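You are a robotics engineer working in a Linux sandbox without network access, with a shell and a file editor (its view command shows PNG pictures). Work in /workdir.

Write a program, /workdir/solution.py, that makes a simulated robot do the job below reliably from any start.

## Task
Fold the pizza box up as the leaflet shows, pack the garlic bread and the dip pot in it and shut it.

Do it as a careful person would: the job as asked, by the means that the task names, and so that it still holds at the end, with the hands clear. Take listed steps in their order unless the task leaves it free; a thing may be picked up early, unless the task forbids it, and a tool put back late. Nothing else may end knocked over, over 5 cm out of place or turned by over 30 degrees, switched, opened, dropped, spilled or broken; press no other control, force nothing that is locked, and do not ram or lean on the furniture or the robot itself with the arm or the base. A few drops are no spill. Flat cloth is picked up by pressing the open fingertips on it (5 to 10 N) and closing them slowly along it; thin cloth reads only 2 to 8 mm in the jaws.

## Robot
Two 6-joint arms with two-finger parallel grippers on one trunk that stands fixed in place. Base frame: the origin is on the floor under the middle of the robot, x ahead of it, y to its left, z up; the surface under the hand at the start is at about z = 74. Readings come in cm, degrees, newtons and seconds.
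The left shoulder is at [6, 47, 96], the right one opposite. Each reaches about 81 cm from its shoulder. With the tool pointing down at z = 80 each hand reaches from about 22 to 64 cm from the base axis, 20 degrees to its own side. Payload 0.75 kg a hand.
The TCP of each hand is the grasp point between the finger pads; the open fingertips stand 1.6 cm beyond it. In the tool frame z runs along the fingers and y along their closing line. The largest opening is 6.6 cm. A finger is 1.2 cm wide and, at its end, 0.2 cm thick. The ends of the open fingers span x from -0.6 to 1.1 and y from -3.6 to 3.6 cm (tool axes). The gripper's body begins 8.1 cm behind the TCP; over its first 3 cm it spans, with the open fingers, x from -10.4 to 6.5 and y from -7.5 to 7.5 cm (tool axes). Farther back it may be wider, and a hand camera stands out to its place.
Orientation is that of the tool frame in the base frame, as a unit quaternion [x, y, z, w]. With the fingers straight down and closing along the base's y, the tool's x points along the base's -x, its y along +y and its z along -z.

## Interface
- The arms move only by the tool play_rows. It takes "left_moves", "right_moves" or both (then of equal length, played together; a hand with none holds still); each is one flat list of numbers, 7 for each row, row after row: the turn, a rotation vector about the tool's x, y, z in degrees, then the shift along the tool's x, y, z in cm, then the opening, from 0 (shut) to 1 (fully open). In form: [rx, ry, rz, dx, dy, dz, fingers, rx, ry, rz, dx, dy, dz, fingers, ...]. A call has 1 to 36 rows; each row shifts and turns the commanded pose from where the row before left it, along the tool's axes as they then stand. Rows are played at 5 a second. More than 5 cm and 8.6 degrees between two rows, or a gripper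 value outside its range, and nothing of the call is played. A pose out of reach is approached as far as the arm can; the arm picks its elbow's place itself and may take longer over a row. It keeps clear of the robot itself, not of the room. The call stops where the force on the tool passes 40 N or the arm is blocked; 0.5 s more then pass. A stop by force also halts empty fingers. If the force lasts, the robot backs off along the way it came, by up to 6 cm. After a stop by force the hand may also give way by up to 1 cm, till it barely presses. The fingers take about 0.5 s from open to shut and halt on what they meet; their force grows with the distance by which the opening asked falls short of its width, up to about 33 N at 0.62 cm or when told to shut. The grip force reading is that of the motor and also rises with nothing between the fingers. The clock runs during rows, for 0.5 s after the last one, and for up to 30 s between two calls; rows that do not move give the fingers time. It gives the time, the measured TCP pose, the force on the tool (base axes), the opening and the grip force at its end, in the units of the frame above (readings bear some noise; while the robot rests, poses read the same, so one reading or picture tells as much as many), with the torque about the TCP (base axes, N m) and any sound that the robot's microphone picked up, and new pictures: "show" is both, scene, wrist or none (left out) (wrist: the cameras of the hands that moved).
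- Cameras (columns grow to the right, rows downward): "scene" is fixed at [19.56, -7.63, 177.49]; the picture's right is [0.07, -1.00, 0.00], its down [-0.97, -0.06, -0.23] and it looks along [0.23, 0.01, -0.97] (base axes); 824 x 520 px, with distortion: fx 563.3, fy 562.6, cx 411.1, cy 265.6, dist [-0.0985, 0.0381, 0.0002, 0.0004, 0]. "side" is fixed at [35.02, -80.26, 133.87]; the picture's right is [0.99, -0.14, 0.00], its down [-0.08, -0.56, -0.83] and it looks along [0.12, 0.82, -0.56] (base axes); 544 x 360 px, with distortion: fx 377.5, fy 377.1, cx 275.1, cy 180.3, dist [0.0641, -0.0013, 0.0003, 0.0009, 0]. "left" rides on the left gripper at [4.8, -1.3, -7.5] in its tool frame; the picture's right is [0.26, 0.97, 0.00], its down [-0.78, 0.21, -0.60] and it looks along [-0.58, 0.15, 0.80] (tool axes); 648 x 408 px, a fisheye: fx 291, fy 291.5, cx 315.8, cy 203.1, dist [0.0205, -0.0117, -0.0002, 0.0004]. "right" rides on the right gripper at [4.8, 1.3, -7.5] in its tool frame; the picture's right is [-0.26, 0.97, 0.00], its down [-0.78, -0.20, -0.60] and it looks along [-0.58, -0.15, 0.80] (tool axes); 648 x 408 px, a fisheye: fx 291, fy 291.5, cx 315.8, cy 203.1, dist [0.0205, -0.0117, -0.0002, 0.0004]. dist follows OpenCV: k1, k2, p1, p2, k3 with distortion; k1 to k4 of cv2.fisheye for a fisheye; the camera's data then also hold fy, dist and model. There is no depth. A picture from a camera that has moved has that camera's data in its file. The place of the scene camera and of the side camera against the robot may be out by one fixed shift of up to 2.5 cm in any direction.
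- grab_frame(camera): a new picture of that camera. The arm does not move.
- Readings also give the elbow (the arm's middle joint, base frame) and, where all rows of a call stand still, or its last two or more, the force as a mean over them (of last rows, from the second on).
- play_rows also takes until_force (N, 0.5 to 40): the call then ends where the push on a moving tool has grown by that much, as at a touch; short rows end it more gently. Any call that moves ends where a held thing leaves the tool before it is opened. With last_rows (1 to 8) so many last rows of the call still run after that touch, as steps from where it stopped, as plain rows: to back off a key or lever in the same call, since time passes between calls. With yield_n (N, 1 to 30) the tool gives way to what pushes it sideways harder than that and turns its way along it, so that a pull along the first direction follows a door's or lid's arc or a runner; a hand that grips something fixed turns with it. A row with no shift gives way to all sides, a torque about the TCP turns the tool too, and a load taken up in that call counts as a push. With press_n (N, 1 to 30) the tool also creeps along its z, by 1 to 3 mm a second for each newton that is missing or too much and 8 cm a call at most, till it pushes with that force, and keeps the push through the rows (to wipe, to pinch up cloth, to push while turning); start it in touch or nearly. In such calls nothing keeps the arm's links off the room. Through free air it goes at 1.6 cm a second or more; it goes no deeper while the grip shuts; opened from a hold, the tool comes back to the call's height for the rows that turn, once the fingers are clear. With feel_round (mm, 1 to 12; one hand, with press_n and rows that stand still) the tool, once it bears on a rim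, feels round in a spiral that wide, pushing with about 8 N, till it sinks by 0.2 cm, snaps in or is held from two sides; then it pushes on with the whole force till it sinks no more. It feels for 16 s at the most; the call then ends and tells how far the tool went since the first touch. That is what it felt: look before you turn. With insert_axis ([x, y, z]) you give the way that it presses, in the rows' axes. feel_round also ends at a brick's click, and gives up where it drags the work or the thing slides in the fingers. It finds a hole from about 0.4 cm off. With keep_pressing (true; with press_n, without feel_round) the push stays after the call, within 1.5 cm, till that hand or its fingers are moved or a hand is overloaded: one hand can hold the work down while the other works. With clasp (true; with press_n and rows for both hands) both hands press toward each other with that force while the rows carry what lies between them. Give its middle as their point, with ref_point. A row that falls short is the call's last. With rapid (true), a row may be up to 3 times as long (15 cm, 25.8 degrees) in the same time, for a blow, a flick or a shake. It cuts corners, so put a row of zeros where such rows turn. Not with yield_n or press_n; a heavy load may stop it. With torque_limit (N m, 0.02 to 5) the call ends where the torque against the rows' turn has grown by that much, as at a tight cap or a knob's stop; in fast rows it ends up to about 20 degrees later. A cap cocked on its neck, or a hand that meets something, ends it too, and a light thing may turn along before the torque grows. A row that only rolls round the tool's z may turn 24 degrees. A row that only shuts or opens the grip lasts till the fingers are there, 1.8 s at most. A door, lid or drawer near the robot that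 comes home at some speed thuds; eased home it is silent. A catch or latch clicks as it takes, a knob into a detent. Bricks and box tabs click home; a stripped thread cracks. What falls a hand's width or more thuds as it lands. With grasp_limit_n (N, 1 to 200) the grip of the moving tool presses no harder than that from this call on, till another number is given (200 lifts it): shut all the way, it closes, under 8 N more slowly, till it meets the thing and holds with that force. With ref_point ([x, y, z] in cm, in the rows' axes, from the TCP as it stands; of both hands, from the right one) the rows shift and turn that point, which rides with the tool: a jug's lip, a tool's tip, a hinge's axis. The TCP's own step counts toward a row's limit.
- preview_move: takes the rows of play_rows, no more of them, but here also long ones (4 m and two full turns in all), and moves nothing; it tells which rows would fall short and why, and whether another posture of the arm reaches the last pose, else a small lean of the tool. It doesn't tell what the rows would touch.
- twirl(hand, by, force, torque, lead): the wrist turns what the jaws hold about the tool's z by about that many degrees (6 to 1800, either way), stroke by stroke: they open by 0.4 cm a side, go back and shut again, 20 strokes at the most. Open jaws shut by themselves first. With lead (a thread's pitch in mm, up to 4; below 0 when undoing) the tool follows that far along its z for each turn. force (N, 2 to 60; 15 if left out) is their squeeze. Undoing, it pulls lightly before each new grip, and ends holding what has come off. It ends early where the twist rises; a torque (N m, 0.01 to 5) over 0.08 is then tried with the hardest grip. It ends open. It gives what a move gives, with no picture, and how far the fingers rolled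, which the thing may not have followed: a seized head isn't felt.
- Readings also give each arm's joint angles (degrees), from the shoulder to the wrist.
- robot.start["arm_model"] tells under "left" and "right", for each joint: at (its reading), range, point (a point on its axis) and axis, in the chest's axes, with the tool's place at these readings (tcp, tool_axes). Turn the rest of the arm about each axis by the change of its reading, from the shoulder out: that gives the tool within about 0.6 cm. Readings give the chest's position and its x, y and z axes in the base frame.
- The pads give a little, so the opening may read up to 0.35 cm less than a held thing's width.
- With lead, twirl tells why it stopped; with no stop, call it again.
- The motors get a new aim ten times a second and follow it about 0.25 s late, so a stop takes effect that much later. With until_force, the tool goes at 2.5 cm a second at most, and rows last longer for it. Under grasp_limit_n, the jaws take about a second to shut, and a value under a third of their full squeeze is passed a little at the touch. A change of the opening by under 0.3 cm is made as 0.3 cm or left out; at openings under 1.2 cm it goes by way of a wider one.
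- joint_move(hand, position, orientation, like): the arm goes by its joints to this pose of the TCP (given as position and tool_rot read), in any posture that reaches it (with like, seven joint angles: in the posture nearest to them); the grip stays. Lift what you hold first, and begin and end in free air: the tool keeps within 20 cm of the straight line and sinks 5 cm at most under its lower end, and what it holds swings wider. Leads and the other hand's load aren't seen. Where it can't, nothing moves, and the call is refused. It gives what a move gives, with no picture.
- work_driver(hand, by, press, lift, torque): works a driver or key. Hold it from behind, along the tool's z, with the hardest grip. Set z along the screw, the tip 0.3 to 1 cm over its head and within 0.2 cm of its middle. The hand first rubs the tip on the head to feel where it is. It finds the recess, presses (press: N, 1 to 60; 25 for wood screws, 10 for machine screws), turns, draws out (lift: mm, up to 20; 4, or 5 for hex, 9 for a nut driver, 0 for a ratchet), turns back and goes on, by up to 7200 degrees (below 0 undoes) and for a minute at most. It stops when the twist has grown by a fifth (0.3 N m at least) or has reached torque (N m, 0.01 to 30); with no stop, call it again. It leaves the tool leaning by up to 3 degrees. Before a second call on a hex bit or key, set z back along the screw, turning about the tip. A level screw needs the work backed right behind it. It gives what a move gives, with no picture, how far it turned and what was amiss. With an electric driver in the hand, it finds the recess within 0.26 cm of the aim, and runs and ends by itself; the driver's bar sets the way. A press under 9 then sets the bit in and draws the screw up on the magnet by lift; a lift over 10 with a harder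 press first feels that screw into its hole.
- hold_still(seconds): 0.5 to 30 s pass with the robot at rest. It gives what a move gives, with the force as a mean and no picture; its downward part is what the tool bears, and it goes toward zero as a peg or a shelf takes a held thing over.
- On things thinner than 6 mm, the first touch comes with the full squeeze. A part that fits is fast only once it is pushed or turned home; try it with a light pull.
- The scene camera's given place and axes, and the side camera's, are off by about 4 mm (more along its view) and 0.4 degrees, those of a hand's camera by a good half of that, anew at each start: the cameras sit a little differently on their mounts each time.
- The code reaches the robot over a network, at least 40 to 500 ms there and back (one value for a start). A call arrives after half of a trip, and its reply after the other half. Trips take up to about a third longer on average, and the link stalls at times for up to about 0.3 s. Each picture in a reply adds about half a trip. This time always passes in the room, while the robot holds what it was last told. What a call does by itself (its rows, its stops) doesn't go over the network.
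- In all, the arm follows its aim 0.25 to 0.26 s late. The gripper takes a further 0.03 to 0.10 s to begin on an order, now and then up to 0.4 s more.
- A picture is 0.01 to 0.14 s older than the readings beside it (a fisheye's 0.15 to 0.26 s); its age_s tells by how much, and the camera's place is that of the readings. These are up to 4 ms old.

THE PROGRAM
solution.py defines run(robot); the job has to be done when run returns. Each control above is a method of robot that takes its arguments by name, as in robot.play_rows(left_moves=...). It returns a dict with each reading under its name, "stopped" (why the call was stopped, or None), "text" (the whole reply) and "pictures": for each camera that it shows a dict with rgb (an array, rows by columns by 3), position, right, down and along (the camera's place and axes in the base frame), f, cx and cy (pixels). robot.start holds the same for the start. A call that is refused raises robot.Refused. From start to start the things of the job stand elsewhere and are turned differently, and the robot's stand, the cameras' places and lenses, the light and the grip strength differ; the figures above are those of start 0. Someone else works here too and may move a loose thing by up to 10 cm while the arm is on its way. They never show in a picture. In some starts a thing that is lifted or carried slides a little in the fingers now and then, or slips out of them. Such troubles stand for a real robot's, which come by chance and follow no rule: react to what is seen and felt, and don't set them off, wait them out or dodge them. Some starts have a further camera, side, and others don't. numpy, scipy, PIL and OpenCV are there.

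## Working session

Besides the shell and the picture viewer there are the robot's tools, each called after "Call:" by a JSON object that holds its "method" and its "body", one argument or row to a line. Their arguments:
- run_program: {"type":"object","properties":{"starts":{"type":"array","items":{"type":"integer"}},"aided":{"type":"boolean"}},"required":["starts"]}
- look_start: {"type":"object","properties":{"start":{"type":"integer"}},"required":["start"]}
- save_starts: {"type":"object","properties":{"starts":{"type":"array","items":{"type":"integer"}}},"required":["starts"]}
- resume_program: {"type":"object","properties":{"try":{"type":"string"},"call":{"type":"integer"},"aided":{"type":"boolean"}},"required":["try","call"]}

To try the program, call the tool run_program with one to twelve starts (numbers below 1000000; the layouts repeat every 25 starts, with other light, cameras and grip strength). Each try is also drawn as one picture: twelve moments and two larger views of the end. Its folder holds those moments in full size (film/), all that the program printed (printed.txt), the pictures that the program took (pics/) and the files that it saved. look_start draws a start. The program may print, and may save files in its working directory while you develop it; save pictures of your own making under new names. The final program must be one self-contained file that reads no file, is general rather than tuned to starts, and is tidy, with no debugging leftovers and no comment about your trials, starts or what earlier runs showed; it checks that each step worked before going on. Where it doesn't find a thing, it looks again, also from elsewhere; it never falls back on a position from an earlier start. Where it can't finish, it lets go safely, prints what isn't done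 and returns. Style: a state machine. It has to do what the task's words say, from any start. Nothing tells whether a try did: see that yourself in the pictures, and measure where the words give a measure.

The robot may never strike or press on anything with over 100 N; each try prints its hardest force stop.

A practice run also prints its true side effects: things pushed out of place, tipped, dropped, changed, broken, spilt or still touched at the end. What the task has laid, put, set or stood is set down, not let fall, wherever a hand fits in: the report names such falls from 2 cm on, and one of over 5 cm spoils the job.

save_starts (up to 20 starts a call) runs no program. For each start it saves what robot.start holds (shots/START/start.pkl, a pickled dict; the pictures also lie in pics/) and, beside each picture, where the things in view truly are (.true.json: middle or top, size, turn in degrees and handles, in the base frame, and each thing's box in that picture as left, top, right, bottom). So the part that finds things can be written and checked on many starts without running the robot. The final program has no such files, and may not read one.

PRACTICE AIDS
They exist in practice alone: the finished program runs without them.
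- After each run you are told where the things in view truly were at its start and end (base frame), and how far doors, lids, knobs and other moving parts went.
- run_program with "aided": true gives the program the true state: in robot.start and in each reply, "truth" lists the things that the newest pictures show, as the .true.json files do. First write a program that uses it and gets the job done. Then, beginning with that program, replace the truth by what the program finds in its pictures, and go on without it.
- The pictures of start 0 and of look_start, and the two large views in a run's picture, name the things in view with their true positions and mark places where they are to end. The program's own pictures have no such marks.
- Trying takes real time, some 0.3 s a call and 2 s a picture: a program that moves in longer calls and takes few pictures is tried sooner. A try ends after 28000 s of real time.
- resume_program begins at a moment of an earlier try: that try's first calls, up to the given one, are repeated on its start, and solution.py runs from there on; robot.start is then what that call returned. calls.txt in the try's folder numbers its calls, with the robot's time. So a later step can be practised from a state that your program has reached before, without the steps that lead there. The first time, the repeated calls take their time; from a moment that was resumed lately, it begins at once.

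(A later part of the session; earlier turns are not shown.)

```bash
cd /workdir; cp good_135.py solution.py; sed -n 1,420p src/g_job.py
```

```text
# ---------------------------------------------------------------- the job

SQUEEZE = {"garlic bread": 4.5, "dip pot": 8}
HELD = (3.8, 5.25)
CARRIER = {"garlic bread": "left", "dip pot": "right"}
EAR_TURN = {"back": 156, "front": 150}
EAR_IN = {"back": 80, "front": 76}
WING_IN = 87
PAD_TILT = 14
FRONT_CHAIN = ("front", "top", "inner")
EARS = [name for name in CREASES if "ear" in name.split()]
PATIENCE = 5    # setbacks that are borne in one state

# Each state: what it is to do, and the kinds of creases that may have moved if it fails.
STATES = {
    "survey": ("finding the blank", ()),
    "make_room": ("making room for the blank", ()),
    "position": ("sliding the blank into reach", ()),
    "sides": ("raising the sides", ("side", "ear")),
    "ears": ("turning the ears in", ("side", "ear")),
    "hook": ("creasing the top of the front wall", ("front", "top", "ear")),
    "front_wall": ("locking the front wall", ("front", "top", "inner")),
    "back_wall": ("raising the back wall", ("back", "lid")),
    "wings": ("turning the wings in", ("back", "lid", "wing")),
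    "crease_wings": ("creasing the wings", ("back", "lid", "wing")),
    "flap": ("turning the flap in", ("back", "lid", "flap")),
    "pack": ("packing the garlic bread and the dip pot", ("back", "lid")),
    "shut": ("shutting the lid", ("back", "lid", "flap")),
}


class Job(Hands):
    """The state machine. A state is a method that does a step, checks it, and names the next state."""

    latched = False    # whether the front wall's tabs are home
    ear_limit = 85     # how far in the back ears must stand before the back wall is lifted

    def look(self, **ranges):
        """Find the box anew; for the creases named: the least, the likely and the most angle."""
        return self.eyes.look(ranges)

    def about(self, less, more, *creases):
        """Ranges round the angles last seen."""
        return {name: self.box.angles[name] + np.array([-less, 0, more]) for name in creases}

    def find(self, name):
        """The bread or the pot. If it is hidden, the hands get out of the way; if it glares, they look for it themselves."""
        for make_way in (None, self.stand_back, self.step_aside):
            if make_way:
                make_way()
            if thing := self.eyes.find(name):
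                return thing
        carrier = self.rig.arms[CARRIER[name]]
        for arm in (carrier, self.other(carrier)):
            for x, y in ((28, 38), (25, 10), (38, 24)):
                self.travel(arm, Pose([x, arm.side * y, TABLE + 24], DOWN, OPENING), 24)
                if thing := self.eyes.find(name, arm):
                    return thing
            self.travel(arm, self.aside(arm), 24)
        raise Failed(f"the {name} is not to be seen")

    # -------- before folding

    def survey(self):
        self.step_aside()
        share = self.eyes.survey()
        self.step_aside()
        place = self.box.place
        if share < 0.7 or np.any(np.abs(self.look().place - place) > [0.5, 0.5, 1.5]):
            raise Failed("the views of the blank do not agree")
        return "make_room"

    def make_room(self):
        """Lay the bread and the pot aside if the blank or the hands need their place."""
        for name, hand in CARRIER.items():
            arm = self.rig.arms[hand]
            x, y = (self.find(name).outline() * [1, arm.side, 0]).min(0)[:2]
            if not (y > 48 or (x > 49 and y > 36) if arm is self.fore else x > 50 and y > 42):
                self.carry(name, np.array([57, arm.side * 49, TABLE]), -X)
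                self.travel(arm, self.aside(arm))
        return "position"

    def position(self):
        self.slide_to(self.station(39, -8, -18), 1.2)
        return "sides"

    def slide_to(self, goal, within):
        for attempt in range(9):
            off = goal - self.look().place
            if np.linalg.norm(off[:2]) < within and abs(off[2]) < 4:
                if attempt:
                    self.stand_back()
                return
            place = self.box.place + off * [1, 1, 1.25] / max(1, abs(off[2]) / 30)
            self.slide(place)
            self.eyes.expect((place + self.box.place) / 2, np.abs(place - self.box.place) / 2)
        raise Failed("the blank does not slide into reach")

    # -------- sides and ears

    def sides(self):
        for name in ("far", "near"):
            for attempt in range(7):
                if self.box.angles[name + " side"] > 80:
                    break
                if attempt == 6:
                    raise Failed(f"the {name} side does not come up")
                self.slide_to(self.station(39, -8, -18), 2.5)
                self.fold_side(name)
        return "ears"

    def hold_for(self, sign, v):
        """Hold the card down beside a crease that runs along the box. Returns the hand that is to fold it, and its axes."""
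        arm, away = (self.fore, 48) if sign > 0 else (self.aft, 40)
        holder, box = self.other(arm), self.box
        self.stand(holder, box.at(0, v), leaning(31, polar(away, self.own(holder), -sign * box.U)[0], -box.U), 17 if sign > 0 else 20)
        return arm, leaning(25, self.own(arm), -box.U)

    def fold_over(self, arm, R, sign, hinge, length, start, upto, height):
        out = sign * self.box.U
        if sign > 0:
            self.sweep(arm, turn(cross(Z, out) * 8) @ R, hinge, out, length, start, upto, 6, 10, height)
        else:
            self.sweep(arm, R, hinge, out, length, start, upto, 6, 10, height, heel=14)

    def fold_side(self, name):
        sign, side = SIDES[name], name + " side"
        v, height = 1.5 if sign > 0 else 3.0, 8
        arm, R = self.hold_for(sign, v)
        box = self.look()
        for push in (14, 13, 15, 14, 12):
            if box.angles[side] < 13:
                out = sign * box.U
                self.pry(arm, peg(R, -out), box.at(sign * 9.17, v - sign * 0.7), out, 4.87, push, 8, 36, height,
                         brace=push - 4 if sign < 0 else 0)
                box, height = self.eyes.look({side: (0, 8, 40)}), 2
        if box.angles[side] < 6:
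            self.stand_back()
            return
        self.fold_over(arm, R, sign, box.at(sign * 9.17, v - sign * 6), 4.87, box.angles[side], 154, 8 if box.angles[side] > 15 else height)
        self.stand_back()
        self.eyes.look({side: (0, 88, 110), name + " front ear": (-60, -20, 5), name + " back ear": (-60, -20, 5)})

    def ears(self):
        tries = collections.Counter()
        while loose := self.ears_out(**({"back": self.ear_limit} if self.latched else EAR_IN)):
            name, end = loose[0]
            if tries[name, end] == 3:
                raise Failed(f"the {name} {end} ear does not stay in")
            self.fold_ear(name, end, EAR_TURN[end] + (0, 7, 12)[tries[name, end]])
            tries[name, end] += 1
        return "back_wall" if self.latched else "hook"

    def ears_out(self, **limits):
        """An ear that stands out blocks the wall that is to come up behind it."""
        return [(name, end) for name in SIDES for end, limit in limits.items() if self.box.angles[f"{name} {end} ear"] < limit]

    def fold_ear(self, name, end, upto):
        sign, way, ear = SIDES[name], 1 if end == "back" else -1, f"{name} {end} ear"
        arm = self.aft if way > 0 else self.fore
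        holder = self.other(arm)
        place = (34, 2 - 2 * way, -10) if sign > 0 else (40, -3 - 3 * way, -10 if way > 0 else 0)
        crowded = self.box.angles[f"{name} {'front' if way > 0 else 'back'} ear"] > 30
        self.haul(holder, self.side_grip(holder, sign, -way * (5.2 if crowded else 5.8)), self.station(*place))
        box = self.eyes.look({name + " side": (80, 90, 100)} | self.about(25, 15, ear))

        def at(angle, pull):
            along, round_ = polar(angle, way * box.V, -sign * box.U)
            point = box.at(sign * 9.17, way * 9.32, 2.7) + 4.2 * along
            R = tool_axes(-Z + along * (along @ self.relief(arm, point)), sign * along)
            return Pose(point + 0.3 * pull * round_, R, 0.9, 1.5 * pull * round_)

        last = self.fork(arm, at, np.clip(box.angles[ear], -20, 80), upto, Z, 8)
        self.go(arm, last.but(5 * Z))
        self.let_go(holder)
        self.stand_back()
        self.eyes.look(self.about(40, 15, *EARS) | {ear: (-50, 84, 110), name + " side": (70, 88, 105)})

    # -------- the front wall

    def hook(self):
        """Crease the top of the front wall, so that one hand can roll it over the ears."""
        if self.box.angles["top"] > 50:
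            return "front_wall"
        self.haul(self.aft, self.side_grip(self.aft, 1, 2), self.station(35.5, 2.5, 0))
        self.let_go(self.aft)
        box = self.look()
        if box.angles["top"] < 20:
            self.stand(self.aft, box.at(0, 0), leaning(25, box.V, -box.U), 17)
            self.loosen(self.fore, "inner", -19.97, ("front",), 0.8, (8, 10, 6), 5, 40)
            self.bend_top()
        self.stand(self.aft, self.box.at(0, 2), leaning(27, self.box.V, -self.box.U), 17)
        box = self.look(front=(0, 5, 20), top=(0, 35, 60))
        R = leaning(25, 0.15 * box.U - box.V, -box.U)
        self.sweep(self.fore, R, box.at(0, -14.55), -box.V, 5.42, box.angles["front"] + box.angles["top"], 130, 4, 5, 2)
        if self.look(front=(0, 8, 25), top=(0, 70, 100)).angles["top"] < 50:
            raise Failed("the top of the front wall does not take its crease")
        return "front_wall"

    def loosen(self, arm, panel, v, creases, enough, pushes, pull, upto):
        """Pry up an end of the blank till its edge stays off the table."""
        box, way = self.look(), np.sign(v)
        for attempt in range(8):
            if box.on(panel, [0, v, -CARD / 2])[2] > TABLE + enough:
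                return
            out = way * box.V
            self.pry(arm, pad(leaning(PAD_TILT, out, -box.U), -out, 3.2), box.at(0, way * 9.65), out, abs(v) - 9.65,
                     pushes[attempt % len(pushes)], pull, upto, 8 if attempt == 0 else 2)
            box = self.eyes.look({crease: (0, 3, 22) for crease in creases})
        raise Failed("an end of the blank does not come off the table")

    def bend_top(self):
        box = self.box
        R = leaning(35, 0.15 * box.U - box.V, -box.U)
        _, v, height = box.local(box.on("inner", [0, -19.97, 0]))
        self.travel(self.fore, pad(R, box.V, 2.6)(box.at(0, v - 1.2, 0.5)), 2)
        self.go(self.fore, pad(R, box.V, 2.6)(box.at(0, v + 0.6 * (min(height, 2) - 0.5), 0.25)), step=0.5)
        self.rig.settle(self.fore)
        self.stand(self.aft, box.at(0, -12.4), leaning(35, box.V, -box.U), 17)
        box = self.look(front=(0, 0, 5), top=(0, 4, 15))

        def at(angle, pull=0):
            along, round_ = polar(angle, -box.V, Z)
            finger = pad(R, box.V, np.interp(angle, [10, 55], [2.6, 1.6]))
            return finger(box.at(0, -14.55) + 4.8 * along, pull * (round_ - 0.6 * along))

        self.go(self.fore, *[at(a, 7) for a in range(6, 36, 5)], *[at(a, 5) for a in range(40, 71, 6)])
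        self.dwell(3)
        self.go(self.fore, at(55), at(40), at(30).but(-1.5 * box.V), step=1.2)

    def front_wall(self):
        if self.box.angles["front"] < 35 and self.ears_out(front=70):
            return "ears"
        self.stand(self.aft, self.box.at(0, 5.5), leaning(27, self.box.V, -self.box.U))
        if self.look().angles["front"] < 35:
            self.raise_front()
            if self.look(front=(0, 50, 70)).angles["front"] < 35:
                raise Failed("the front wall does not come up")
        rolled, self.rig.heard = self.box.angles["front"] > 72, ""
        if rolled:
            self.travel(self.fore, self.straddle(-10.2, 0.6, 0, 4))
        else:
            self.roll_over()
        clicked = self.work_tabs_home()
        self.let_go(self.fore)
        self.stand_back()
        upright = self.look(front=(35, 90, 95), top=(60, 84, 105), inner=(0, 96, 105)).angles["front"] > 72
        self.latched = upright and (clicked or rolled)
        if not self.latched:
            raise Failed("the tabs of the inner wall are not in their slots")
        return "back_wall"

    def raise_front(self):
        box = self.box
        finger = peg(leaning(38, 0.15 * box.U - box.V, -box.U), box.V)

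        def at(angle, pull=0, off=0):
            along, round_ = polar(angle, -box.V, Z)
            point = (box.at(0, -9.65 - off, 0.15) + np.interp(angle, [20, 50], [5.0, 4.0]) * along
                     - np.interp(angle, [20, 50, 90], [0.3, 0.6, 0.15]) * round_)
            return finger(point, pull * (round_ - np.interp(angle, [20, 60], [1.2, 0]) * along))

        self.travel(self.fore, at(6, 0, 3.2).but(0.3 * Z), 7)
        self.go(self.fore, at(6, 0, 1), at(6), at(6, 2), *[at(a, 5) for a in range(10, 46, 5)], step=0.6)
        self.go(self.fore, *[at(a, 5) for a in range(48, 89, 5)])
        self.dwell(5)
        self.go(self.fore, *[at(a) for a in (80, 70, 60, 50)], at(45, 0, 1.5), step=1.2)

    def straddle(self, v, height, lean, width, force=NO_PUSH):
        """The fore hand astride the front wall, given by the tip of its outer finger."""
        box = self.box
        R = tool_axes(-Z + tan(lean) * box.V + np.interp(lean, [10, 30], [0.12, -0.1]) * box.U, -box.U)
        return pad(R, box.V, width)(box.at(0, v, height), force)

    def roll_over(self):
        """The outer finger holds the wall upright while the inner one turns the inner wall down."""
        box, arm = self.box, self.fore
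        front, top, inner = (box.angles[name] for name in FRONT_CHAIN)

        def contact(front, top, inner, radius):
            return box.local(box.but(front=front, top=top, inner=inner).on("inner", [0, -15.24 - radius, -CARD / 2]))[1:]

        def span(point, outer_height, force):
            dv, dh = point - [-9.8, min(outer_height, point[1])]
            return self.straddle(-9.8, point[1] - dh, np.degrees(np.arctan2(dh, dv)), np.hypot(dv, dh), force)

        lean, top = 44, min(top + 4, 90)
        width = (contact(90, top, inner, 2.4)[0] + 9.8) / cos(lean)
        rising = [self.straddle(*(contact(a, top, inner, 2.4) - width * np.array([cos(lean), sin(lean)])), lean, width, push * box.V)
                  for a, push in zip(np.linspace(front, 90, 7), (0, 2, 3, 4, 4, 4, 4))]
        self.travel(arm, rising[0].but(0.6 * Z - 1.5 * box.V), 8)
        self.rig.settle(arm)
        self.go(arm, *rising, step=1)
        held = box.local(rising[-1].tip)[2] - width / 2 * sin(lean)
        self.go(arm, *[span(contact(90, top + t * (92 - top), inner, 2.4 + 1.3 * t), held + t * (3.4 - held), 3 * box.V - 4 * t * Z)
                       for t in np.linspace(0.2, 1, 5)], step=0.5, swing=3)
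        for angles in ((10, 20, 30), (40, 50, 60)):
            self.go(arm, *[span(contact(90, 92, max(a, inner), 3.7), 3.4, 3 * cos(a) * box.V - 6 * cos(a) * Z) for a in angles],
                    step=0.4, swing=3)
        self.go(arm, self.straddle(-9.9, 0.6, 0, 3.1), step=0.3)

    def work_tabs_home(self):
        """Squeeze the double wall and rock it: the tabs creep over the floor till they click into their slots."""
        arm = self.fore
        squeeze = arm.goal.but(width=0, force=NO_PUSH)
        self.go(arm, squeeze, squeeze, squeeze)
        for lean in (4, 12, 4, -4) * 8:
            if "click" in self.rig.heard:
                break
            pose = self.straddle(-9.8, 0.6, lean, arm.width, -6 * self.box.V).but(width=0)
            self.go(arm, pose, pose)
        pose = self.straddle(-9.8, 0.6, 0, arm.width).but(width=0)
        self.go(arm, pose, pose)
        return "click" in self.rig.heard

    # -------- the lid

    def back_wall(self):
        """Raise the back wall and the lid. That is done again after the wings, which are creased on the table."""
        box = self.box
        if box.angles["back"] < 10 and self.ears_out(back=self.ear_limit):
            return "ears"
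        again = min(box.angles[name + " wing"] for name in SIDES) > WING_IN
        self.stand(self.fore, box.at(0, 2), leaning(25, -box.V, -box.U), 14)
        self.loosen(self.aft, "flap", 37.02, ("back", "lid"), 1.0, (9, 7, 11), 1.5, 32)
        box = self.box

        def at(back, lid, width=2.0):
            raised, finger = box.but(back=back, lid=lid), pad(leaning(35, box.V, -box.U), -box.V, width)
            if back + lid > 55:
                return finger(raised.on("flap", [0, 35, -CARD / 2]))
            point = raised.on("flap", [0, 37.02, -CARD / 2]) - 2 * polar(55, box.V, Z)[0]
            return finger(point + max(0.0, TABLE + 0.3 - point[2]) * polar(55, box.V, Z)[0])

        back, lid = box.angles["back"], box.angles["lid"]
        self.travel(self.aft, at(back, lid, 5).but(2.5 * box.V), box.height() + 3)
        up = [at(a, min(11, lid + a - back)) for a in np.linspace(back + 3, 77 if again else 92, 14)]
        self.go(self.aft, at(back, lid, 5), at(back, lid, 5), at(back + 1, lid, 3.5), *up)
        self.dwell(5)
        down = [at(a, 0) for a in (np.linspace(70, 28, 5) if again else np.linspace(85, 40, 5))]
        self.go(self.aft, *down, down[-1].but(3 * box.V + 3 * Z))
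        angles = self.look(back=(0, 22 if again else 32, 70), lid=(0, 8, 35)).angles
        if angles["back"] < (9 if again else 15) or angles["back"] + angles["lid"] < 16:
            self.ear_limit = np.clip(self.ear_limit + 1.5, 85, 88)
            self.stand_back()
            self.look(**self.about(40, 15, "near back ear", "far back ear"))
            raise Failed("the back wall does not come up")
        self.ear_limit = EAR_IN["back"]
        self.haul(self.fore, self.front_grip, self.station(38.5, -1, 3))
        self.let_go(self.fore)
        return "flap" if again else "wings"

    def see_lid(self, **ranges):
        return self.eyes.look(self.about(20, 12, "back") | self.about(10, 10, "lid") | ranges)

    def wings(self):
        """Start the wings' creases while the lid is up."""
        box = self.see_lid()
        self.stand(self.fore, box.at(0, 4), leaning(25, -box.V, -box.U), 14)
        for name in ("far", "near"):
            for attempt in range(4):
                if self.see_lid(**({name + " wing": (0, 45, 90)} if attempt else {})).angles[name + " wing"] > 20:
                    break
                if attempt == 3:
                    raise Failed(f"the {name} wing does not take its crease")
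                self.fork_wing(name)
                self.stand_back(self.aft)
        self.stand(self.aft, self.box.at(0, 23), tool_axes(-Z, self.box.V), 8, self.box.height() + 4)
        self.dwell(4)
        self.stand_back()
        self.look(back=(-2, 2, 25), lid=(-10, 1, 10))
        return "crease_wings"

    def crease_wings(self):
        """Turn the wings right over on the table, so that they spring back to a little over square."""
        for name in ("far", "near"):
            sign, wing = SIDES[name], name + " wing"
            for upto in (162, 168, 174, None):
                if self.box.angles[wing] > WING_IN + 3 * bool(upto):
                    break
                if not upto:
                    raise Failed(f"the {wing} does not stay in")
                self.haul(self.fore, self.front_grip, self.station(35.5, -29, -12))
                self.let_go(self.fore)
                arm, R = self.hold_for(sign, 27 if sign > 0 else 22.5)
                box = self.look(back=(-3, 2, 15), lid=(-10, 0, 10))
                self.fold_over(arm, R, sign, box.at(sign * 8.7, 21.5 if sign > 0 else 28), 4.14, box.angles[wing], upto, 8)
                self.stand_back()
                self.eyes.look({wing: (20, 96, 125), "back": (-3, 2, 15), "lid": (-10, 1, 10)})
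        self.haul(self.fore, self.front_grip, self.station(35.5, 2.5, 0))
        self.let_go(self.fore)
        return "back_wall"

    def fork_wing(self, name):
        box, sign = self.box, SIDES[name]
        across, up, normal = box.frame("lid")[0].T

        def at(angle, pull):
            along, round_ = polar(angle, sign * across, normal)
            slope = np.interp(along @ box.U, [-1, -0.7, 0, 1], [0, 0.22, 0.7, 0.12])
            point = box.on("lid", [sign * 8.7, 28.8, 0]) + (3.2 - 1.5 * slope) * along
            return Pose(point + 0.25 * pull * round_, tool_axes(-up - slope * along, along), 0.6, pull * round_)

        last = self.fork(self.aft, at, box.angles[name + " wing"], 105, up, box.height() + 4, 2)
        self.go(self.aft, last.but(5 * up))

    def flap(self):
        """The flap is left springy: its push on the inner wall keeps the lid shut."""
        for attempt in range(4):
            self.stand_back()
            box = self.see_lid(flap=(-10, 56 if attempt else self.box.angles["flap"], 85))
            if box.angles["flap"] > 48:
                return "pack"
            _, up, normal = box.frame("lid")[0].T

            def at(angle, _):
                along = polar(angle, up, normal)[0]
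                return Pose(box.on("lid", [0, 32.87, 0]) + 1.2 * along, tool_axes(-along, -box.U), 0.6)

            last = self.fork(self.aft, at, box.angles["flap"], 116, up, box.height() + 4, 4)
```

```bash
cd /workdir; grep -n "def back_wall" -A60 runs/107_start5/solution.py; cat dev/exp_lift.py; cat dev/aid.py
```

```text
1201:    def back_wall(self):
1202-        """Raise the back wall and the lid. That is done again after the wings, which are creased on the table."""
1203-        box = self.box
1204-        again = min(box.angles[name + " wing"] for name in SIDES) > WING_IN
1205-        self.stand(self.fore, box.at(0, 2), leaning(25, -box.V, -box.U), 14)
1206-        self.loosen(self.aft, "flap", 37.02, ("back", "lid"), 1.0, (9, 7, 11), 1.5, 32)
1207-        box = self.box
1208-
1209-        def at(back, lid, width=2.2):
1210-            up = polar(max(55, back + lid), box.V, Z)[0]
1211-            point = box.but(back=back, lid=lid).on("flap", [0, 37.02, -CARD / 2]) - 2.3 * up
1212-            return pad(tool_axes(-up, -box.U), -box.V, width)(point + max(0.0, TABLE + 0.3 - point[2]) * up)
1213-
1214-        # The lid's crease may give before the back wall's, so the flap is drawn taut for the rest of the way.
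1215-        back, lid = box.angles["back"], box.angles["lid"]
1216-        self.travel(self.aft, at(back, lid).but(2.5 * box.V), 2)
1217-        self.go(self.aft, *[at(back, a) for a in np.linspace(lid, 55 - back, 9)])
1218-        held = at(back, 55 - back, CARD).but(width=0)
1219-        self.go(self.aft, held, held, held, grasp_limit_n=5)
1220-        peak = 77 if again else 92
1221-        self.go(self.aft, *[at(back + t * (peak - back), (55 - back) * (1 - t) + 8 * t, CARD).but(width=0) for t in np.linspace(0, 1, 9)])
1222-        self.dwell(5)
1223-        down = [at(a, 0) for a in np.linspace(peak - 7, 28 if again else 40, 5)]
1224-        self.go(self.aft, at(peak, 8), at(peak, 8), *down, down[-1].but(3 * box.V + 3 * Z), grasp_limit_n=FULL_GRIP)
1225-        angles = self.look(back=(0, 70), lid=(0, 25)).angles
1226-        if angles["back"] + angles["lid"] < 16:
1227-            raise Failed("the back wall does not come up")
1228-        self.haul(self.fore, self.front_grip, self.station(38.5, -1, 3))
1229-        self.let_go(self.fore)
1230-        return "flap" if again else "wings"
1231-
1232-    def see_lid(self, **ranges):
1233-        angles = self.box.angles
1234-        return self.look(back=(angles["back"] - 20, angles["back"] + 12), lid=(angles["lid"] - 10, angles["lid"] + 10), **ranges)
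1235-
1236-    def wings(self):
1237-        """Start the wings' creases while the lid is up."""
1238-        box = self.see_lid()
1239-        self.stand(self.fore, box.at(0, 4), leaning(25, -box.V, -box.U), 14)
1240-        for name in ("far", "near"):
1241-            for attempt in range(4):
1242-                if self.see_lid(**({name + "_wing": (0, 90)} if attempt else {})).angles[name + " wing"] > 20:
1243-                    break
1244-                if attempt == 3:
1245-                    raise Failed(f"the {name} wing does not take its crease")
1246-                self.fork_wing(name)
1247-                self.stand_back(self.aft)
1248-        self.stand(self.aft, self.box.at(0, 23), tool_axes(-Z, self.box.V), 8, self.box.height() + 4)
1249-        self.dwell(4)
1250-        self.stand_back()
1251-        self.look(back=(0, 25), lid=(-10, 10))
1252-        return "crease_wings"
1253-
1254-    def crease_wings(self):
1255-        """Turn the wings right over on the table, so that they spring back to a little over square."""
1256-        for name in ("far", "near"):
1257-            sign, wing = SIDES[name], name + " wing"
1258-            for upto in (162, 168, 174, None):
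1259-                if self.box.angles[wing] > WING_IN + 3 * bool(upto):
1260-                    break
1261-                if not upto:
def lift_try(self, n):
    self.stand(self.fore, self.box.at(0, 2), leaning(25, -self.box.V, -self.box.U), 14)
    box = self.look(back=(0,2,20),lid=(0,14,30))
    def at(back, lid, width=2.0):
        raised, finger = box.but(back=back, lid=lid), pad(leaning(35, box.V, -box.U), -box.V, width)
        if back + lid > 55:
            return finger(raised.on("flap", [0, 35, -CARD / 2]))
        point = raised.on("flap", [0, 37.02, -CARD / 2]) - 2 * polar(55, box.V, Z)[0]
        return finger(point + max(0.0, TABLE + 0.3 - point[2]) * polar(55, box.V, Z)[0])
    back, lid = box.angles["back"], box.angles["lid"]
    def snap(tag):
        self.rig.robot.grab_frame(camera='scene')
        t=true_box(self.eyes); p=self.aft.now(); y=p.R[:,1]*np.sign(p.R[:,1]@t.V); tip=p.tip+y*self.aft.width/2
        R,o=t.frame('flap')
        print(tag,'tip on flap',(tip-o)@R, 'w%.1f'%self.aft.width,'back %.0f lid %.0f flap %.0f'%tuple(t.angles[k] for k in('back','lid','flap')),'fbe %.0f'%t.angles['far back ear'],t.place)
    self.travel(self.aft, at(back, lid, 5).but(2.5 * box.V), box.height()+3)
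    up=[at(a, min(11, lid + a - back)) for a in np.linspace(back + 3, 77, 14)]
    entry=[at(back, lid, 5), at(back, lid, 5), at(back + 1, lid, 3.5)]
    self.go(self.aft,*entry,*up[:n]); snap(n)
    for i,p in enumerate(up[n:11]): self.go(self.aft,p); snap(n+i+1)
# ---- dev tools (practice only)
import pickle, glob, time, sys, os
np.set_printoptions(precision=1, suppress=True, linewidth=200)
DETAIL=open('detail.txt','w',buffering=1)
def det(*a): print(*a,file=DETAIL)
class Spy:
    def __init__(s,r): s.r=r; s.n=0; s.truth={t['name']:t for t in r.start.get('truth') or []}; s.Refused=r.Refused; s.start=r.start; s.time=0; s.last=r.start; s.seen=set()
    def __getattr__(s,a):
        f=getattr(s.r,a)
        def call(**k):
            s.n+=1; r=f(**k); s.time=r.get('time',s.time)
            if 'left_position' in r: s.last=r
            s.truth.update({t['name']:t for t in r.get('truth') or []})
            if r.get('stopped'): det('   STOP',s.n,r['stopped'][:110])
            for l in r['text'].split('\n'):
                if any(w in l for w in('sound','heard','click','thud')): det('   SOUND',s.n,l[:120])
                elif a!='preview_move' and not re.match(r'(time|left_|right_|left joints|right joints|taken|chest|picture|truth|stop|$)',l) and l[:25] not in s.seen: s.seen.add(l[:25]); det('   TEXT',s.n,l[:260])
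            return r
        return call
def _make(n): return object.__new__(globals()[n])
class Pk(pickle.Pickler):
    def persistent_id(s,o): return 'make' if o is _make else 'spy' if isinstance(o,Spy) else None
    def reducer_override(s,o):
        n=type(o).__name__
        if not isinstance(o,type) and globals().get(n) is type(o) and type(o).__module__==Spy.__module__: return _make,(n,),o.__dict__
        return NotImplemented
def ckpt(job,name):
    spy=job.rig.robot
    with open(f'ck_{name}.pkl','wb') as f: Pk(f).dump((spy.n,spy.truth,job))
    det('CKPT',name,spy.n)
def unpickle(path,spy=None):
    class U(pickle.Unpickler):
        def persistent_load(s,i): return _make if i=='make' else spy
    return U(open(path,'rb')).load()
def load(robot,run,name):
    spy=Spy(robot); spy.n,spy.truth,job=unpickle(glob.glob(f'/workdir/runs/{run}*/ck_{name}.pkl')[0],spy)
    return job
def short(k): return ''.join(w[0] for w in k.split()) if ' ' in k else k
def brief(b): return ' '.join(f"{short(k)}={v:.0f}" for k,v in b.angles.items() if abs(v)>.9)+' @%.1f,%.1f,%.0f'%tuple(b.place)
def true_box(eyes):
    T=eyes.rig.robot.truth; b=T['pizza box']; c=np.array(b['centre'][:2]); yaw=(b['yaw']+90)%360-90
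    if 'pizza box lid' in T and abs(T['pizza box back wall']['now'])<20:
        d=np.array(T['pizza box lid']['centre'][:2])-c; a=(np.degrees(np.arctan2(-d[0],d[1]))+90)%360-90
        if abs(a-yaw)<.8: yaw=a
    box=Box([*(c+eyes.shift),yaw]); m=box.V[1]>0; ang={}
    for k,n in {'front wall':'front','wall top':'top','inner wall':'inner','back wall':'back','lid':'lid','lid flap':'flap'}.items():
        if 'pizza box '+k in T: ang[n]=T['pizza box '+k]['now']
    for lr,nf in (('left','near' if m else 'far'),('right','far' if m else 'near')):
        for k,n in (('side','side'),('front ear','front ear'),('back ear','back ear'),('lid wing','wing')):
            if f'pizza box {lr} {k}' in T: ang[f'{nf} {n}']=T[f'pizza box {lr} {k}']['now']
    return Box(box.place,ang)
def true_thing(eyes,name):
    t=eyes.rig.robot.truth[name]; return Thing(name,np.r_[np.array(t['centre'][:2])+eyes.shift,t['foot_top_z'][0]],t['yaw'])
SHOTS=[]; PICS=True
_picture=Rig.picture
def picture(s,camera):
    p=s.robot.grab_frame(camera=camera)['pictures'][camera]
    SHOTS.append((s.robot.n,camera,{k:v for k,v in p.items() if k!='rgb'},{a.name:(a.q,a.width) for a in s.arms.values()}))
    return View(camera,p,s.arms.get(camera))
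Rig.picture=picture
def record(eyes,**k):
    k.update(n=eyes.rig.robot.n,shots=list(SHOTS),truth=dict(eyes.rig.robot.truth),errors=eyes.errors); SHOTS.clear()
    if eyes.box is not None: b=true_box(eyes); k.update(true=(b.place,b.angles),shift=eyes.shift)
    with open('looks.pkl','ab') as f: pickle.dump(k,f)
    def survey(s):
        share=Eyes.survey(s); s.shift=s.box.place[:2]-s.rig.robot.truth['pizza box']['centre'][:2]
        det('cal %.2f'%share,s.shift,*[np.round(s.errors[h][6:],1) for h in HANDS]); record(s,kind='survey',place=s.box.place); return share
    def look(s,ranges):
        prior,doubt=s.box,s.doubt; b=Eyes.look(s,ranges); t=true_box(s); w=caller()
        record(s,kind='look',ranges=ranges,prior=(prior.place,prior.angles),doubt=doubt,where=w)
        dp=b.place-t.place; bad={k:b.angles[k]-t.angles[k] for k in CREASES if abs(b.angles[k]-t.angles[k])>(2.5 if k in ranges else 6)}
        det(s.rig.robot.n,'   LOOK',w,'[%.2f %.2f %.1f]'%tuple(dp),' '.join(f"{short(k)}={t.angles[k]:.0f}{d:+.0f}" for k,d in bad.items()))
        worst={k:d for k,d in bad.items() if abs(d)>(8 if k not in('top','inner','flap') else 20)}
        worst={k:d for k,d in worst.items() if not(s.rig.robot.truth['pizza box front wall']['now']>80 and 'front ear' in k)}
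        if worst or abs(dp[:2]).max()>.4 or abs(dp[2])>1.3: print('  ?',s.rig.robot.n,w,'[%.1f %.1f %.1f]'%tuple(dp),' '.join(f"{short(k)}={t.angles[k]:.0f}{d:+.0f}" for k,d in worst.items()))
        return b
    def told(s,name,th,arm):
        record(s,kind='find',name=name,arm=arm,where=caller()); t=true_thing(s,name)
        det(s.rig.robot.n,'   FIND',name,arm,th and np.round([(th.centre-t.centre)@t.along,(th.centre-t.centre)@t.across,(th.angle-t.angle+90)%180-90],2)); return th
    def find(s,name,arm=None): return s.told(name,Eyes.find(s,name,arm),arm and arm.name)
    def close_up(s,thing,arm): return s.told(thing.name,Eyes.close_up(s,thing,arm),arm.name)
class TrueEyes(RealEyes):
    def look(s,ranges): s.box=true_box(s); return s.box
    def find(s,name): return true_thing(s,name)
    def close_up(s,thing,arm): return true_thing(s,thing.name)
def caller(skip=('go','together','dwell','<lambda>','look','see_lid','find','told','close_up','note','travel','strive')):
    f=sys._getframe(2)
    while f.f_code.co_name in skip: f=f.f_back
    return f.f_code.co_name
def info(arm): return f"d{arm.posture(arm.now())[1]:.0f}p{arm.q[4]:.0f}"
class DevJob(Job):
    shown={}; stop_at=None
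    def note(s,arms=(),tag=None):
        if s.eyes.box is None: return
        spy=s.rig.robot; b=true_box(s.eyes); ch={k:v for k,v in b.angles.items() if abs(v-s.shown.get(k,0))>1.2}; s.shown={**s.shown,**ch}
        det(spy.n,tag or caller(),*[f"{a.name[0]}{np.round((a.now().tip-a.goal.tip)@b.axes,1)} F{np.linalg.norm(spy.last[a.name+'_contact_force']):.0f} {info(a)}"+(f' w{a.width:.1f}' if a.goal.width not in(SHUT,OPENING) else '') for a in arms],
              ' '.join(f"{short(k)}={v:.0f}" for k,v in ch.items()),'@%.1f,%.1f,%.0f'%tuple(b.place))
    def together(s,paths,**k):
        try: Job.together(s,paths,**k)
        finally: s.note(() if k.get('free') else paths)
    def strive(s,arm,*a,**k):
        ok=Job.strive(s,arm,*a,**k); s.note((arm,s.other(arm)))
        if not ok: s.tries.append('!')
        return ok
    def dwell(s,t): Job.dwell(s,t); s.note((),'dwelt')
def wrap(name):
    def state(s):
        spy=s.rig.robot; s.count=getattr(s,'count',{}); k=s.count[name]=s.count.get(name,0)+1
        if name==s.stop_at: return 'done'
        ckpt(s,name+(str(k) if k>1 else '')); n=spy.n; s.tries=[]
        try: return getattr(Job,name)(s)
        finally:
            b=true_box(s.eyes); ch={k:v for k,v in b.angles.items() if abs(v-s.__dict__.get('told',{}).get(k,0))>5}; s.told={**s.__dict__.get('told',{}),**ch}
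            if name not in('survey','make_room'): print(name,n,' '.join(s.tries),'|',' '.join(f"{short(k)}={v:.0f}" for k,v in ch.items()))
    setattr(DevJob,name,state)
for _n in STATES: wrap(_n)
def tally(name,f):
    def g(s,*a,**k):
        try: return getattr(Job,name)(s,*a,**k)
        finally: s.tries.append(f(true_box(s.eyes),s))
    setattr(DevJob,name,g)
tally('pry',lambda b,s:'p%.0f'%max([0]+[v for k,v in b.angles.items() if v<35 and 'ear' not in k.split()]))
tally('sweep',lambda b,s:'S'); tally('slide',lambda b,s:'%.0f,%.0f,%.0f'%tuple(b.place)); tally('fork',lambda b,s:'F')
def fresh(robot,eyes=RealEyes):
    rig=Rig(Spy(robot)); return DevJob(rig,eyes(rig))
```

```bash
cd /workdir; cat src/b_arm.py src/d_box.py
```

```text
# ---------------------------------------------------------------- arms

JOINTS = [0, 1, 3, 4, 5, 6]                                   # the entries of a joint reading that move
STIFFNESS = np.radians([165.0, 180.0, 380.0, 42.0, 110.0, 20.0])   # N m per degree
FRICTION = np.array([0.15, 0.43, 0.40, 0.20, 0.30, 0.24])     # lag of an unloaded joint
FRICTION_PER_LOAD = np.array([0.0, 0.09, 0.0, 0.0, 0.0, 0.0])
SAG_PER_LOAD = np.array([0.0, -0.18, -0.11, -1.0, -0.4, 0.0])


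class Kinematics:
    def __init__(self, model, chest):
        self.zero = np.array(model["at"])[JOINTS]
        self.points = np.array(model["point"])[JOINTS] + chest
        self.axes = np.array([unit(model["axis"][j]) for j in JOINTS])
        self.limits = np.array(model["range"])[JOINTS]
        self.tcp = np.array(model["tcp"]) + chest
        self.tool = Rotation.from_matrix(np.array(model["tool_axes"]).T).as_matrix()
        self.upright = self.chain(np.zeros(6))

    def chain(self, q):
        """TCP, tool axes, and a point and the axis of each joint."""
        R, t, points, axes = np.eye(3), np.zeros(3), [], []
        for axis, point, change in zip(self.axes, self.points, q - self.zero):
            points.append(R @ point + t)
            axes.append(R @ axis)
            S = turn(axis * change)
            t, R = t + R @ (point - S @ point), R @ S
        return R @ self.tcp + t, R @ self.tool, np.array(points), np.array(axes)

    def pose(self, q):
        return self.chain(q)[:2]

    def posture(self, p, R):
        """Joint angles for a TCP pose with the elbow up and the wrist bent down, and the arm's stretch."""
        tcp, _, points, axes = self.upright
        upper, lower = points[2] - points[1], points[4] - points[2]
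        a, b = np.linalg.norm(upper), np.linalg.norm(lower)
        wrist = p - np.linalg.norm(tcp - points[4]) * R[:, 2] - points[1]
        stretch, crook = np.linalg.norm(wrist), np.arctan2(upper[0], upper[2])
        bend = np.arccos(np.clip((stretch ** 2 - a * a - b * b) / (2 * a * b), -1, 1))
        rise = np.arccos(wrist[2] / stretch) - np.arctan2(b * np.sin(bend), a + b * np.cos(bend))
        yaw, shoulder, elbow = np.degrees([np.arctan2(wrist[1], wrist[0]), rise - crook, bend + crook])
        S = (turn(Z * yaw) @ turn(Y * (shoulder + elbow))).T @ R
        hand = np.degrees([np.arctan2(S[1, 2], S[0, 2]), np.arccos(np.clip(S[2, 2], -1, 1)), np.arctan2(S[2, 1], -S[2, 0])])
        return np.r_[yaw, shoulder, elbow, hand] * np.sign(axes.sum(1)), stretch

    def solve(self, p, R):
        """Exact joint angles for a TCP pose, or None."""
        q, _ = self.posture(p, R)
        for _ in range(12):
            at, S, points, axes = self.chain(q)
            error = np.r_[p - at, 20 * np.radians(turn_vector(R @ S.T))]
            if np.linalg.norm(error) < 0.003:
                inside = np.all((q > self.limits[:, 0] + 1) & (q < self.limits[:, 1] - 1))
                return q if inside else None
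            J = np.c_[np.cross(axes, at - points), 20 * axes].T
            step = np.degrees(np.linalg.solve(J.T @ J + 0.05 * np.eye(6), J.T @ error))
            q = q + step * min(1.0, 15 / np.abs(step).max())
        return None

    def torques(self, q, force):
        """Joint torques of the arm's own weight, and those that give a force at the fingertips."""
        p, R, points, axes = self.chain(q)
        masses = (((points[1] + points[2]) / 2, 7.8, 2), ((points[2] + points[4]) / 2, 6.9, 3), (p - 11 * R[:, 2], 8.8, 6))
        weight = np.zeros(6)
        for place, newtons, carried in masses:
            weight[:carried] -= newtons * np.cross(axes, place - points)[:carried, 2] / 100
        return weight, np.cross(axes, p + R @ TIP - points) @ force / 100


class Pose:
    """A goal of a hand: where the middle of the fingertips is, the tool axes, the opening and the push."""

    def __init__(self, tip, R, width, force=(0, 0, 0)):
        self.tip, self.R, self.width, self.force = np.asarray(tip, float), R, width, np.asarray(force, float)

    def but(self, by=(0, 0, 0), **changes):
        fields = dict(tip=self.tip + by, R=self.R, width=self.width, force=self.force)
        return Pose(**{**fields, **changes})

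    def towards(self, other, t):
        R = self.R @ turn(t * turn_vector(self.R.T @ other.R))
        return Pose(self.tip + t * (other.tip - self.tip), R, self.width + t * (other.width - self.width),
                    self.force + t * (other.force - self.force))


class Arm:
    """One arm: takes true fingertip poses and makes up for joint offsets, sag and friction."""

    def __init__(self, name, start):
        self.name = name
        self.side = 1 if name == "left" else -1
        self.kin = Kinematics(start["arm_model"][name], np.array(start["chest position"]))
        self.shoulder = self.kin.upright[2][1]
        self.offset = np.zeros(6)        # true joint angles less their readings
        self.trim = np.zeros((2, 6))     # learnt extra lag, running backwards and forwards
        self.way = np.ones(6)
        self.read(start)
        self.rest()
        self.command, self.adrift = self.reading, True

    def read(self, reply):
        self.joints = reply[self.name + "_joint angles"]
        self.q = np.array(self.joints)[JOINTS]
        self.width = reply[self.name + "_gripper_width"]
        self.reading = (np.array(reply[self.name + "_position"]),
                        Rotation.from_quat(reply[self.name + "_tool_rot"]).as_matrix())

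    def rest(self):
        """Take the present place as the goal."""
        self.aim, self.sent, self.goal = self.q, self.q, self.now()

    def now(self):
        p, R = self.kin.pose(self.q + self.offset)
        return Pose(p + R @ TIP, R, self.width)

    def posture(self, pose):
        return self.kin.posture(pose.tip - pose.R @ TIP, pose.R)

    def joints_for(self, pose):
        q = self.kin.solve(pose.tip - pose.R @ TIP, pose.R)
        return None if q is None else q - self.offset

    def across(self, start, end):
        """Waypoints on a straight line, with the tool turning the way its joints allow."""
        first, last = self.posture(start)[0], self.posture(end)[0]
        n = 1 + int(np.abs(last - first).max() / 30)
        return [start.towards(end, i / n).but(R=self.kin.pose(first + i / n * (last - first))[1]) for i in range(1, n)] + [end]

    def lag(self, q, way, force):
        """How far the command must lead the joints."""
        weight, push = self.kin.torques(q, force)
        friction = (FRICTION + FRICTION_PER_LOAD * np.abs(weight)) * way + (self.trim[1] - self.trim[0]) * way / 2
        return friction + SAG_PER_LOAD * weight + self.trim.mean(0) + push / STIFFNESS

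    def strained(self, q, force):
        """Joint angles with the little that a push moves them on."""
        return q + 0.25 * self.kin.torques(q, force)[1] / STIFFNESS

    def path(self, waypoints, step, swing):
        poses, last = [], self.goal
        for goal in waypoints:
            size = max(np.linalg.norm(goal.tip - last.tip) / step, np.linalg.norm(turn_vector(last.R.T @ goal.R)) / swing)
            n = max(1, int(np.ceil(size - 1e-6)))
            poses += [last.towards(goal, (i + 1) / n) for i in range(n)]
            last = goal
        return poses

    def plan(self, poses):
        """For each pose: itself, its joint angles, the joints' directions and the angles to ask for."""
        rows, q, way, turned_at = [], self.aim, self.way, self.strained(self.aim, self.goal.force)
        for pose in poses:
            before, q = q, self.joints_for(pose)
            if q is None or np.abs(q - before).max() > 60:
                raise Failed(f"the {self.name} hand does not reach {np.round(pose.tip, 1)}")
            at = self.strained(q, pose.force)
            way = np.where((at - turned_at) * way < -0.08, -way, way)
            turned_at = np.where((at - turned_at) * way > 0, at, turned_at)
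            rows.append((pose, q, way, q + self.lag(q, way, pose.force)))
        return rows

    def eased(self, plan, parts):
        """The plan in finer steps, so that the joints' friction is taken up by degrees."""
        asked = [self.sent] + [sent for *_, sent in plan]
        return [(*row[:3], a + (b - a) * (k + 1) / parts) for row, a, b in zip(plan, asked, asked[1:]) for k in range(parts)]

    def learn(self, before):
        """After a move through free air: note how far each joint that moved has lagged."""
        moved = (self.q - before) * self.way > 0.25
        surprise = np.clip(self.sent - self.q - self.lag(self.aim, self.way, np.zeros(3)), -0.8, 0.8)
        gain = np.array([0.5, 0.8, 0.7, 0.4, 0.4, 0.4])
        for row, sign in enumerate((-1, 1)):
            self.trim[row] += moved * gain * surprise * np.where(self.way == sign, 1.0, 0.3)


class Rig:
    """Both arms and the cameras."""

    def __init__(self, robot):
        self.robot = robot
        self.arms = {name: Arm(name, robot.start) for name in HANDS}
        self.cameras = list(robot.start["pictures"])
        self.heard = ""

    def take(self, reply):
        for arm in self.arms.values():
            arm.read(reply)
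        self.heard += reply["text"]
        return reply

    def pin(self, arm):
        """Rows count from the commanded pose, which no reading tells. A move by the joints on the spot sets it."""
        p, R = arm.kin.pose(arm.q + arm.lag(arm.q, np.zeros(6), np.zeros(3)))
        try:
            reply = self.take(self.robot.joint_move(hand=arm.name, position=p.tolist(), like=list(arm.joints),
                                                    orientation=Rotation.from_matrix(R).as_quat().tolist()))
        except self.robot.Refused:
            return
        arm.command, arm.adrift = (arm.reading, True) if reply["stopped"] else ((p, R), False)

    def move(self, paths, step=3.5, swing=7.5, free=False, carrying=False, ease=1, **options):
        """Play the waypoints of one or both arms together. False if the robot stopped on the way."""
        for arm in paths:
            if free and arm.adrift:
                self.pin(arm)
        plans = {arm: arm.eased(arm.plan(arm.path(way, step, swing)), ease) for arm, way in paths.items()}
        return self.play(plans, free, options, carrying)

    @staticmethod
    def rows(plans):
        """The plans as rows within the robot's limits; each with its step of the plan and the commanded pose."""
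        rows, commands = [], {arm: arm.command for arm in plans}
        for i in range(max(len(plan) for plan in plans.values())):
            steps = {arm: plan[min(i, len(plan) - 1)] for arm, plan in plans.items()}
            ends = {arm: arm.kin.pose(step[3]) for arm, step in steps.items()}
            shifts = {arm: ends[arm][0] - commands[arm][0] for arm in plans}
            turns = {arm: turn_vector(commands[arm][1].T @ ends[arm][1]) for arm in plans}
            parts = 1 + int(max(max(np.linalg.norm(shifts[a]) / 4.9, np.linalg.norm(turns[a]) / 8.5) for a in plans))
            for _ in range(parts):
                row = {}
                for arm, step in steps.items():
                    p, R = commands[arm]
                    opening = min(1.0, max(0.0, step[0].width / OPENING))
                    commands[arm] = (p + shifts[arm] / parts, R @ turn(turns[arm] / parts))
                    row[arm] = ([*(turns[arm] / parts), *(R.T @ shifts[arm] / parts), opening], step, commands[arm])
                rows.append(row)
        return rows

    def play(self, plans, free, options, carrying=False):
        """Card that slips in the jaws stops the robot too; unless something is carried, the move then goes on."""
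        before, rows = {arm: arm.q for arm in plans}, self.rows(plans)
        while rows:
            chunk = rows[:36]
            moves = {arm.name + "_moves": [float(v) for row in chunk for v in row[arm][0]] for arm in chunk[0]}
            reply = self.take(self.robot.play_rows(**moves, **options))
            if "out of reach" in reply["text"]:
                self.relax()
                raise Failed("a pose is out of reach")
            stop = reply["stopped"] and re.search(r"row (\d+)", reply["stopped"])
            done = min(int(stop.group(1)), len(chunk)) if stop else len(chunk)
            for arm, (_, step, command) in chunk[done - 1].items():
                (arm.goal, arm.aim, arm.way, arm.sent), arm.command = step, command
            rows = rows[done:]
            if reply["stopped"]:
                if carrying or "left the tool" not in reply["stopped"]:
                    self.relax()
                    return False
                self.pin_both()
                rows = self.rows({arm: [(arm.goal, arm.aim, arm.way, arm.sent)] + [row[arm][1] for row in rows if arm in row]
                                  for arm in self.arms.values()})
        if free:
            for arm in plans:
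                if not arm.adrift:
                    arm.learn(before[arm])
        return True

    def pin_both(self):
        """A stop leaves both arms commanded to about where they are."""
        for arm in self.arms.values():
            arm.command, arm.adrift = arm.reading, True
        for arm in self.arms.values():
            self.pin(arm)

    def relax(self):
        """Give up the goals of both arms."""
        self.pin_both()
        for arm in self.arms.values():
            width = arm.goal.width
            arm.rest()
            arm.goal.width = width

    def settle(self, *arms, within=0.12):
        """In free air: correct what is left of the error."""
        for _ in range(3):
            plans = {}
            for arm in arms:
                if np.linalg.norm(arm.now().tip - arm.goal.tip) > within:
                    error = arm.aim - arm.q
                    way = np.where(np.abs(error) > 0.11, np.sign(error), arm.way)
                    sent = np.where(way == arm.way, arm.sent + error * (error * way > 0.06), arm.aim + arm.lag(arm.aim, way, np.zeros(3)))
                    plans[arm] = [(arm.goal, arm.aim, way, sent)]
            if not plans:
                break
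            self.play(plans, True, {})

    def press(self, arm, force):
        """Push from where the tool touches. Friction is only partly made up for: it counts toward the force stop."""
        way = 0.6 * np.sign(arm.kin.torques(arm.q, force)[1])
        goal = arm.now().but(force=force, width=arm.goal.width)
        rows = [(goal, arm.q, np.sign(way), arm.q + arm.lag(arm.q, way * k, force * k)) for k in (0.6, 1.0)]
        return self.play({arm: rows}, False, {})

    def picture(self, camera):
        picture = self.robot.grab_frame(camera=camera)["pictures"][camera]
        return View(camera, picture, self.arms.get(camera))


# ---------------------------------------------------------------- the box

def both(half):
    return half + [(-u, v) for u, v in half[::-1]]


# Panel: its parent, a point of its crease, the way from the crease to its free edge, and its outline.
# All lie in the flat blank: u runs across it, away from the robot, and v from the base towards the lid.
PANELS = {
    "base": (None, None, None, both([(9.17, -9.65), (9.17, 9.65)])),
    "front": ("base", (0, -9.65), (0, -1), both([(9.17, -14.55), (9.17, -9.65)])),
    "top": ("front", (0, -14.55), (0, -1), both([(8.8, -15.24), (8.8, -14.55)])),
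    "inner": ("top", (0, -15.24), (0, -1), both([(8.65, -19.97), (8.8, -15.24)])),
    "back": ("base", (0, 9.65), (0, 1), both([(9.17, 9.65), (9.17, 14.55)])),
    "lid": ("back", (0, 14.55), (0, 1), both([(8.75, 14.55), (8.75, 32.87)])),
    "flap": ("lid", (0, 32.87), (0, 1), both([(8.14, 32.87), (7.24, 37.02)])),
}
SIDES = {"near": -1, "far": 1}
for _name, _s in SIDES.items():
    for _part, _parent, _crease, _way, _outline in (
            ("side", "base", (9.17, 0), (1, 0), [(9.17, -9.32), (14.04, -9.32), (14.04, 9.32), (9.17, 9.32)]),
            ("front ear", _name + " side", (11.7, -9.32), (0, -1),
             [(9.4, -15.35), (13.0, -15.35), (13.85, -13.5), (14.04, -9.32), (9.4, -9.32)]),
            ("back ear", _name + " side", (11.7, 9.32), (0, 1),
             [(9.4, 9.32), (14.04, 9.32), (13.85, 13.1), (13.0, 14.95), (9.4, 14.95)]),
            ("wing", "lid", (8.7, 24), (1, 0), [(8.7, 15.1), (10.9, 16.3), (12.84, 19.7), (12.84, 30.65), (8.7, 32.25)])):
        PANELS[f"{_name} {_part}"] = (_parent, (_s * _crease[0], _crease[1]), (_s * _way[0], _way[1]),
                                      [(_s * u, v) for u, v in _outline[::_s]])
CREASES = [name for name in PANELS if name != "base"]


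class Box:
    """Where the box lies and how far each crease is folded."""

    def __init__(self, place, angles=None):
        self.place = np.array(place, float)
        self.angles = {name: 0.0 for name in CREASES} | (angles or {})
        self.origin = np.array([place[0], place[1], TABLE])
        self.V = turn(Z * place[2]) @ Y
        self.U = cross(self.V, Z) * np.sign(self.V[1])
        self.axes = np.stack([self.U, self.V, Z], 1)
        self.frames = {"base": (self.axes, self.origin + CARD / 2 * Z)}

    def but(self, **angles):
        return Box(self.place, self.angles | {name.replace("_", " "): a for name, a in angles.items()})

    def at(self, u, v, height=0.0):
        return self.origin + self.axes @ [u, v, height]

    def local(self, points):
        return (points - self.origin) @ self.axes

    def frame(self, panel):
        """Axes and origin that carry a panel's flat coordinates to where it is now."""
        if panel not in self.frames:
            parent, crease, way, _ = PANELS[panel]
            R, t = self.frame(parent)
            S, p = turn(cross([*way, 0], Z) * self.angles[panel]), np.array([*crease, 0])
            self.frames[panel] = (R @ S, t + R @ (p - S @ p))
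        return self.frames[panel]

    def on(self, panel, points):
        R, t = self.frame(panel)
        return np.asarray(points, float) @ R.T + t

    def corners(self, panel):
        return self.on(panel, [(u, v, 0) for u, v in PANELS[panel][3]])

    def height(self):
        return max(self.corners(panel)[:, 2].max() for panel in PANELS) - TABLE
```

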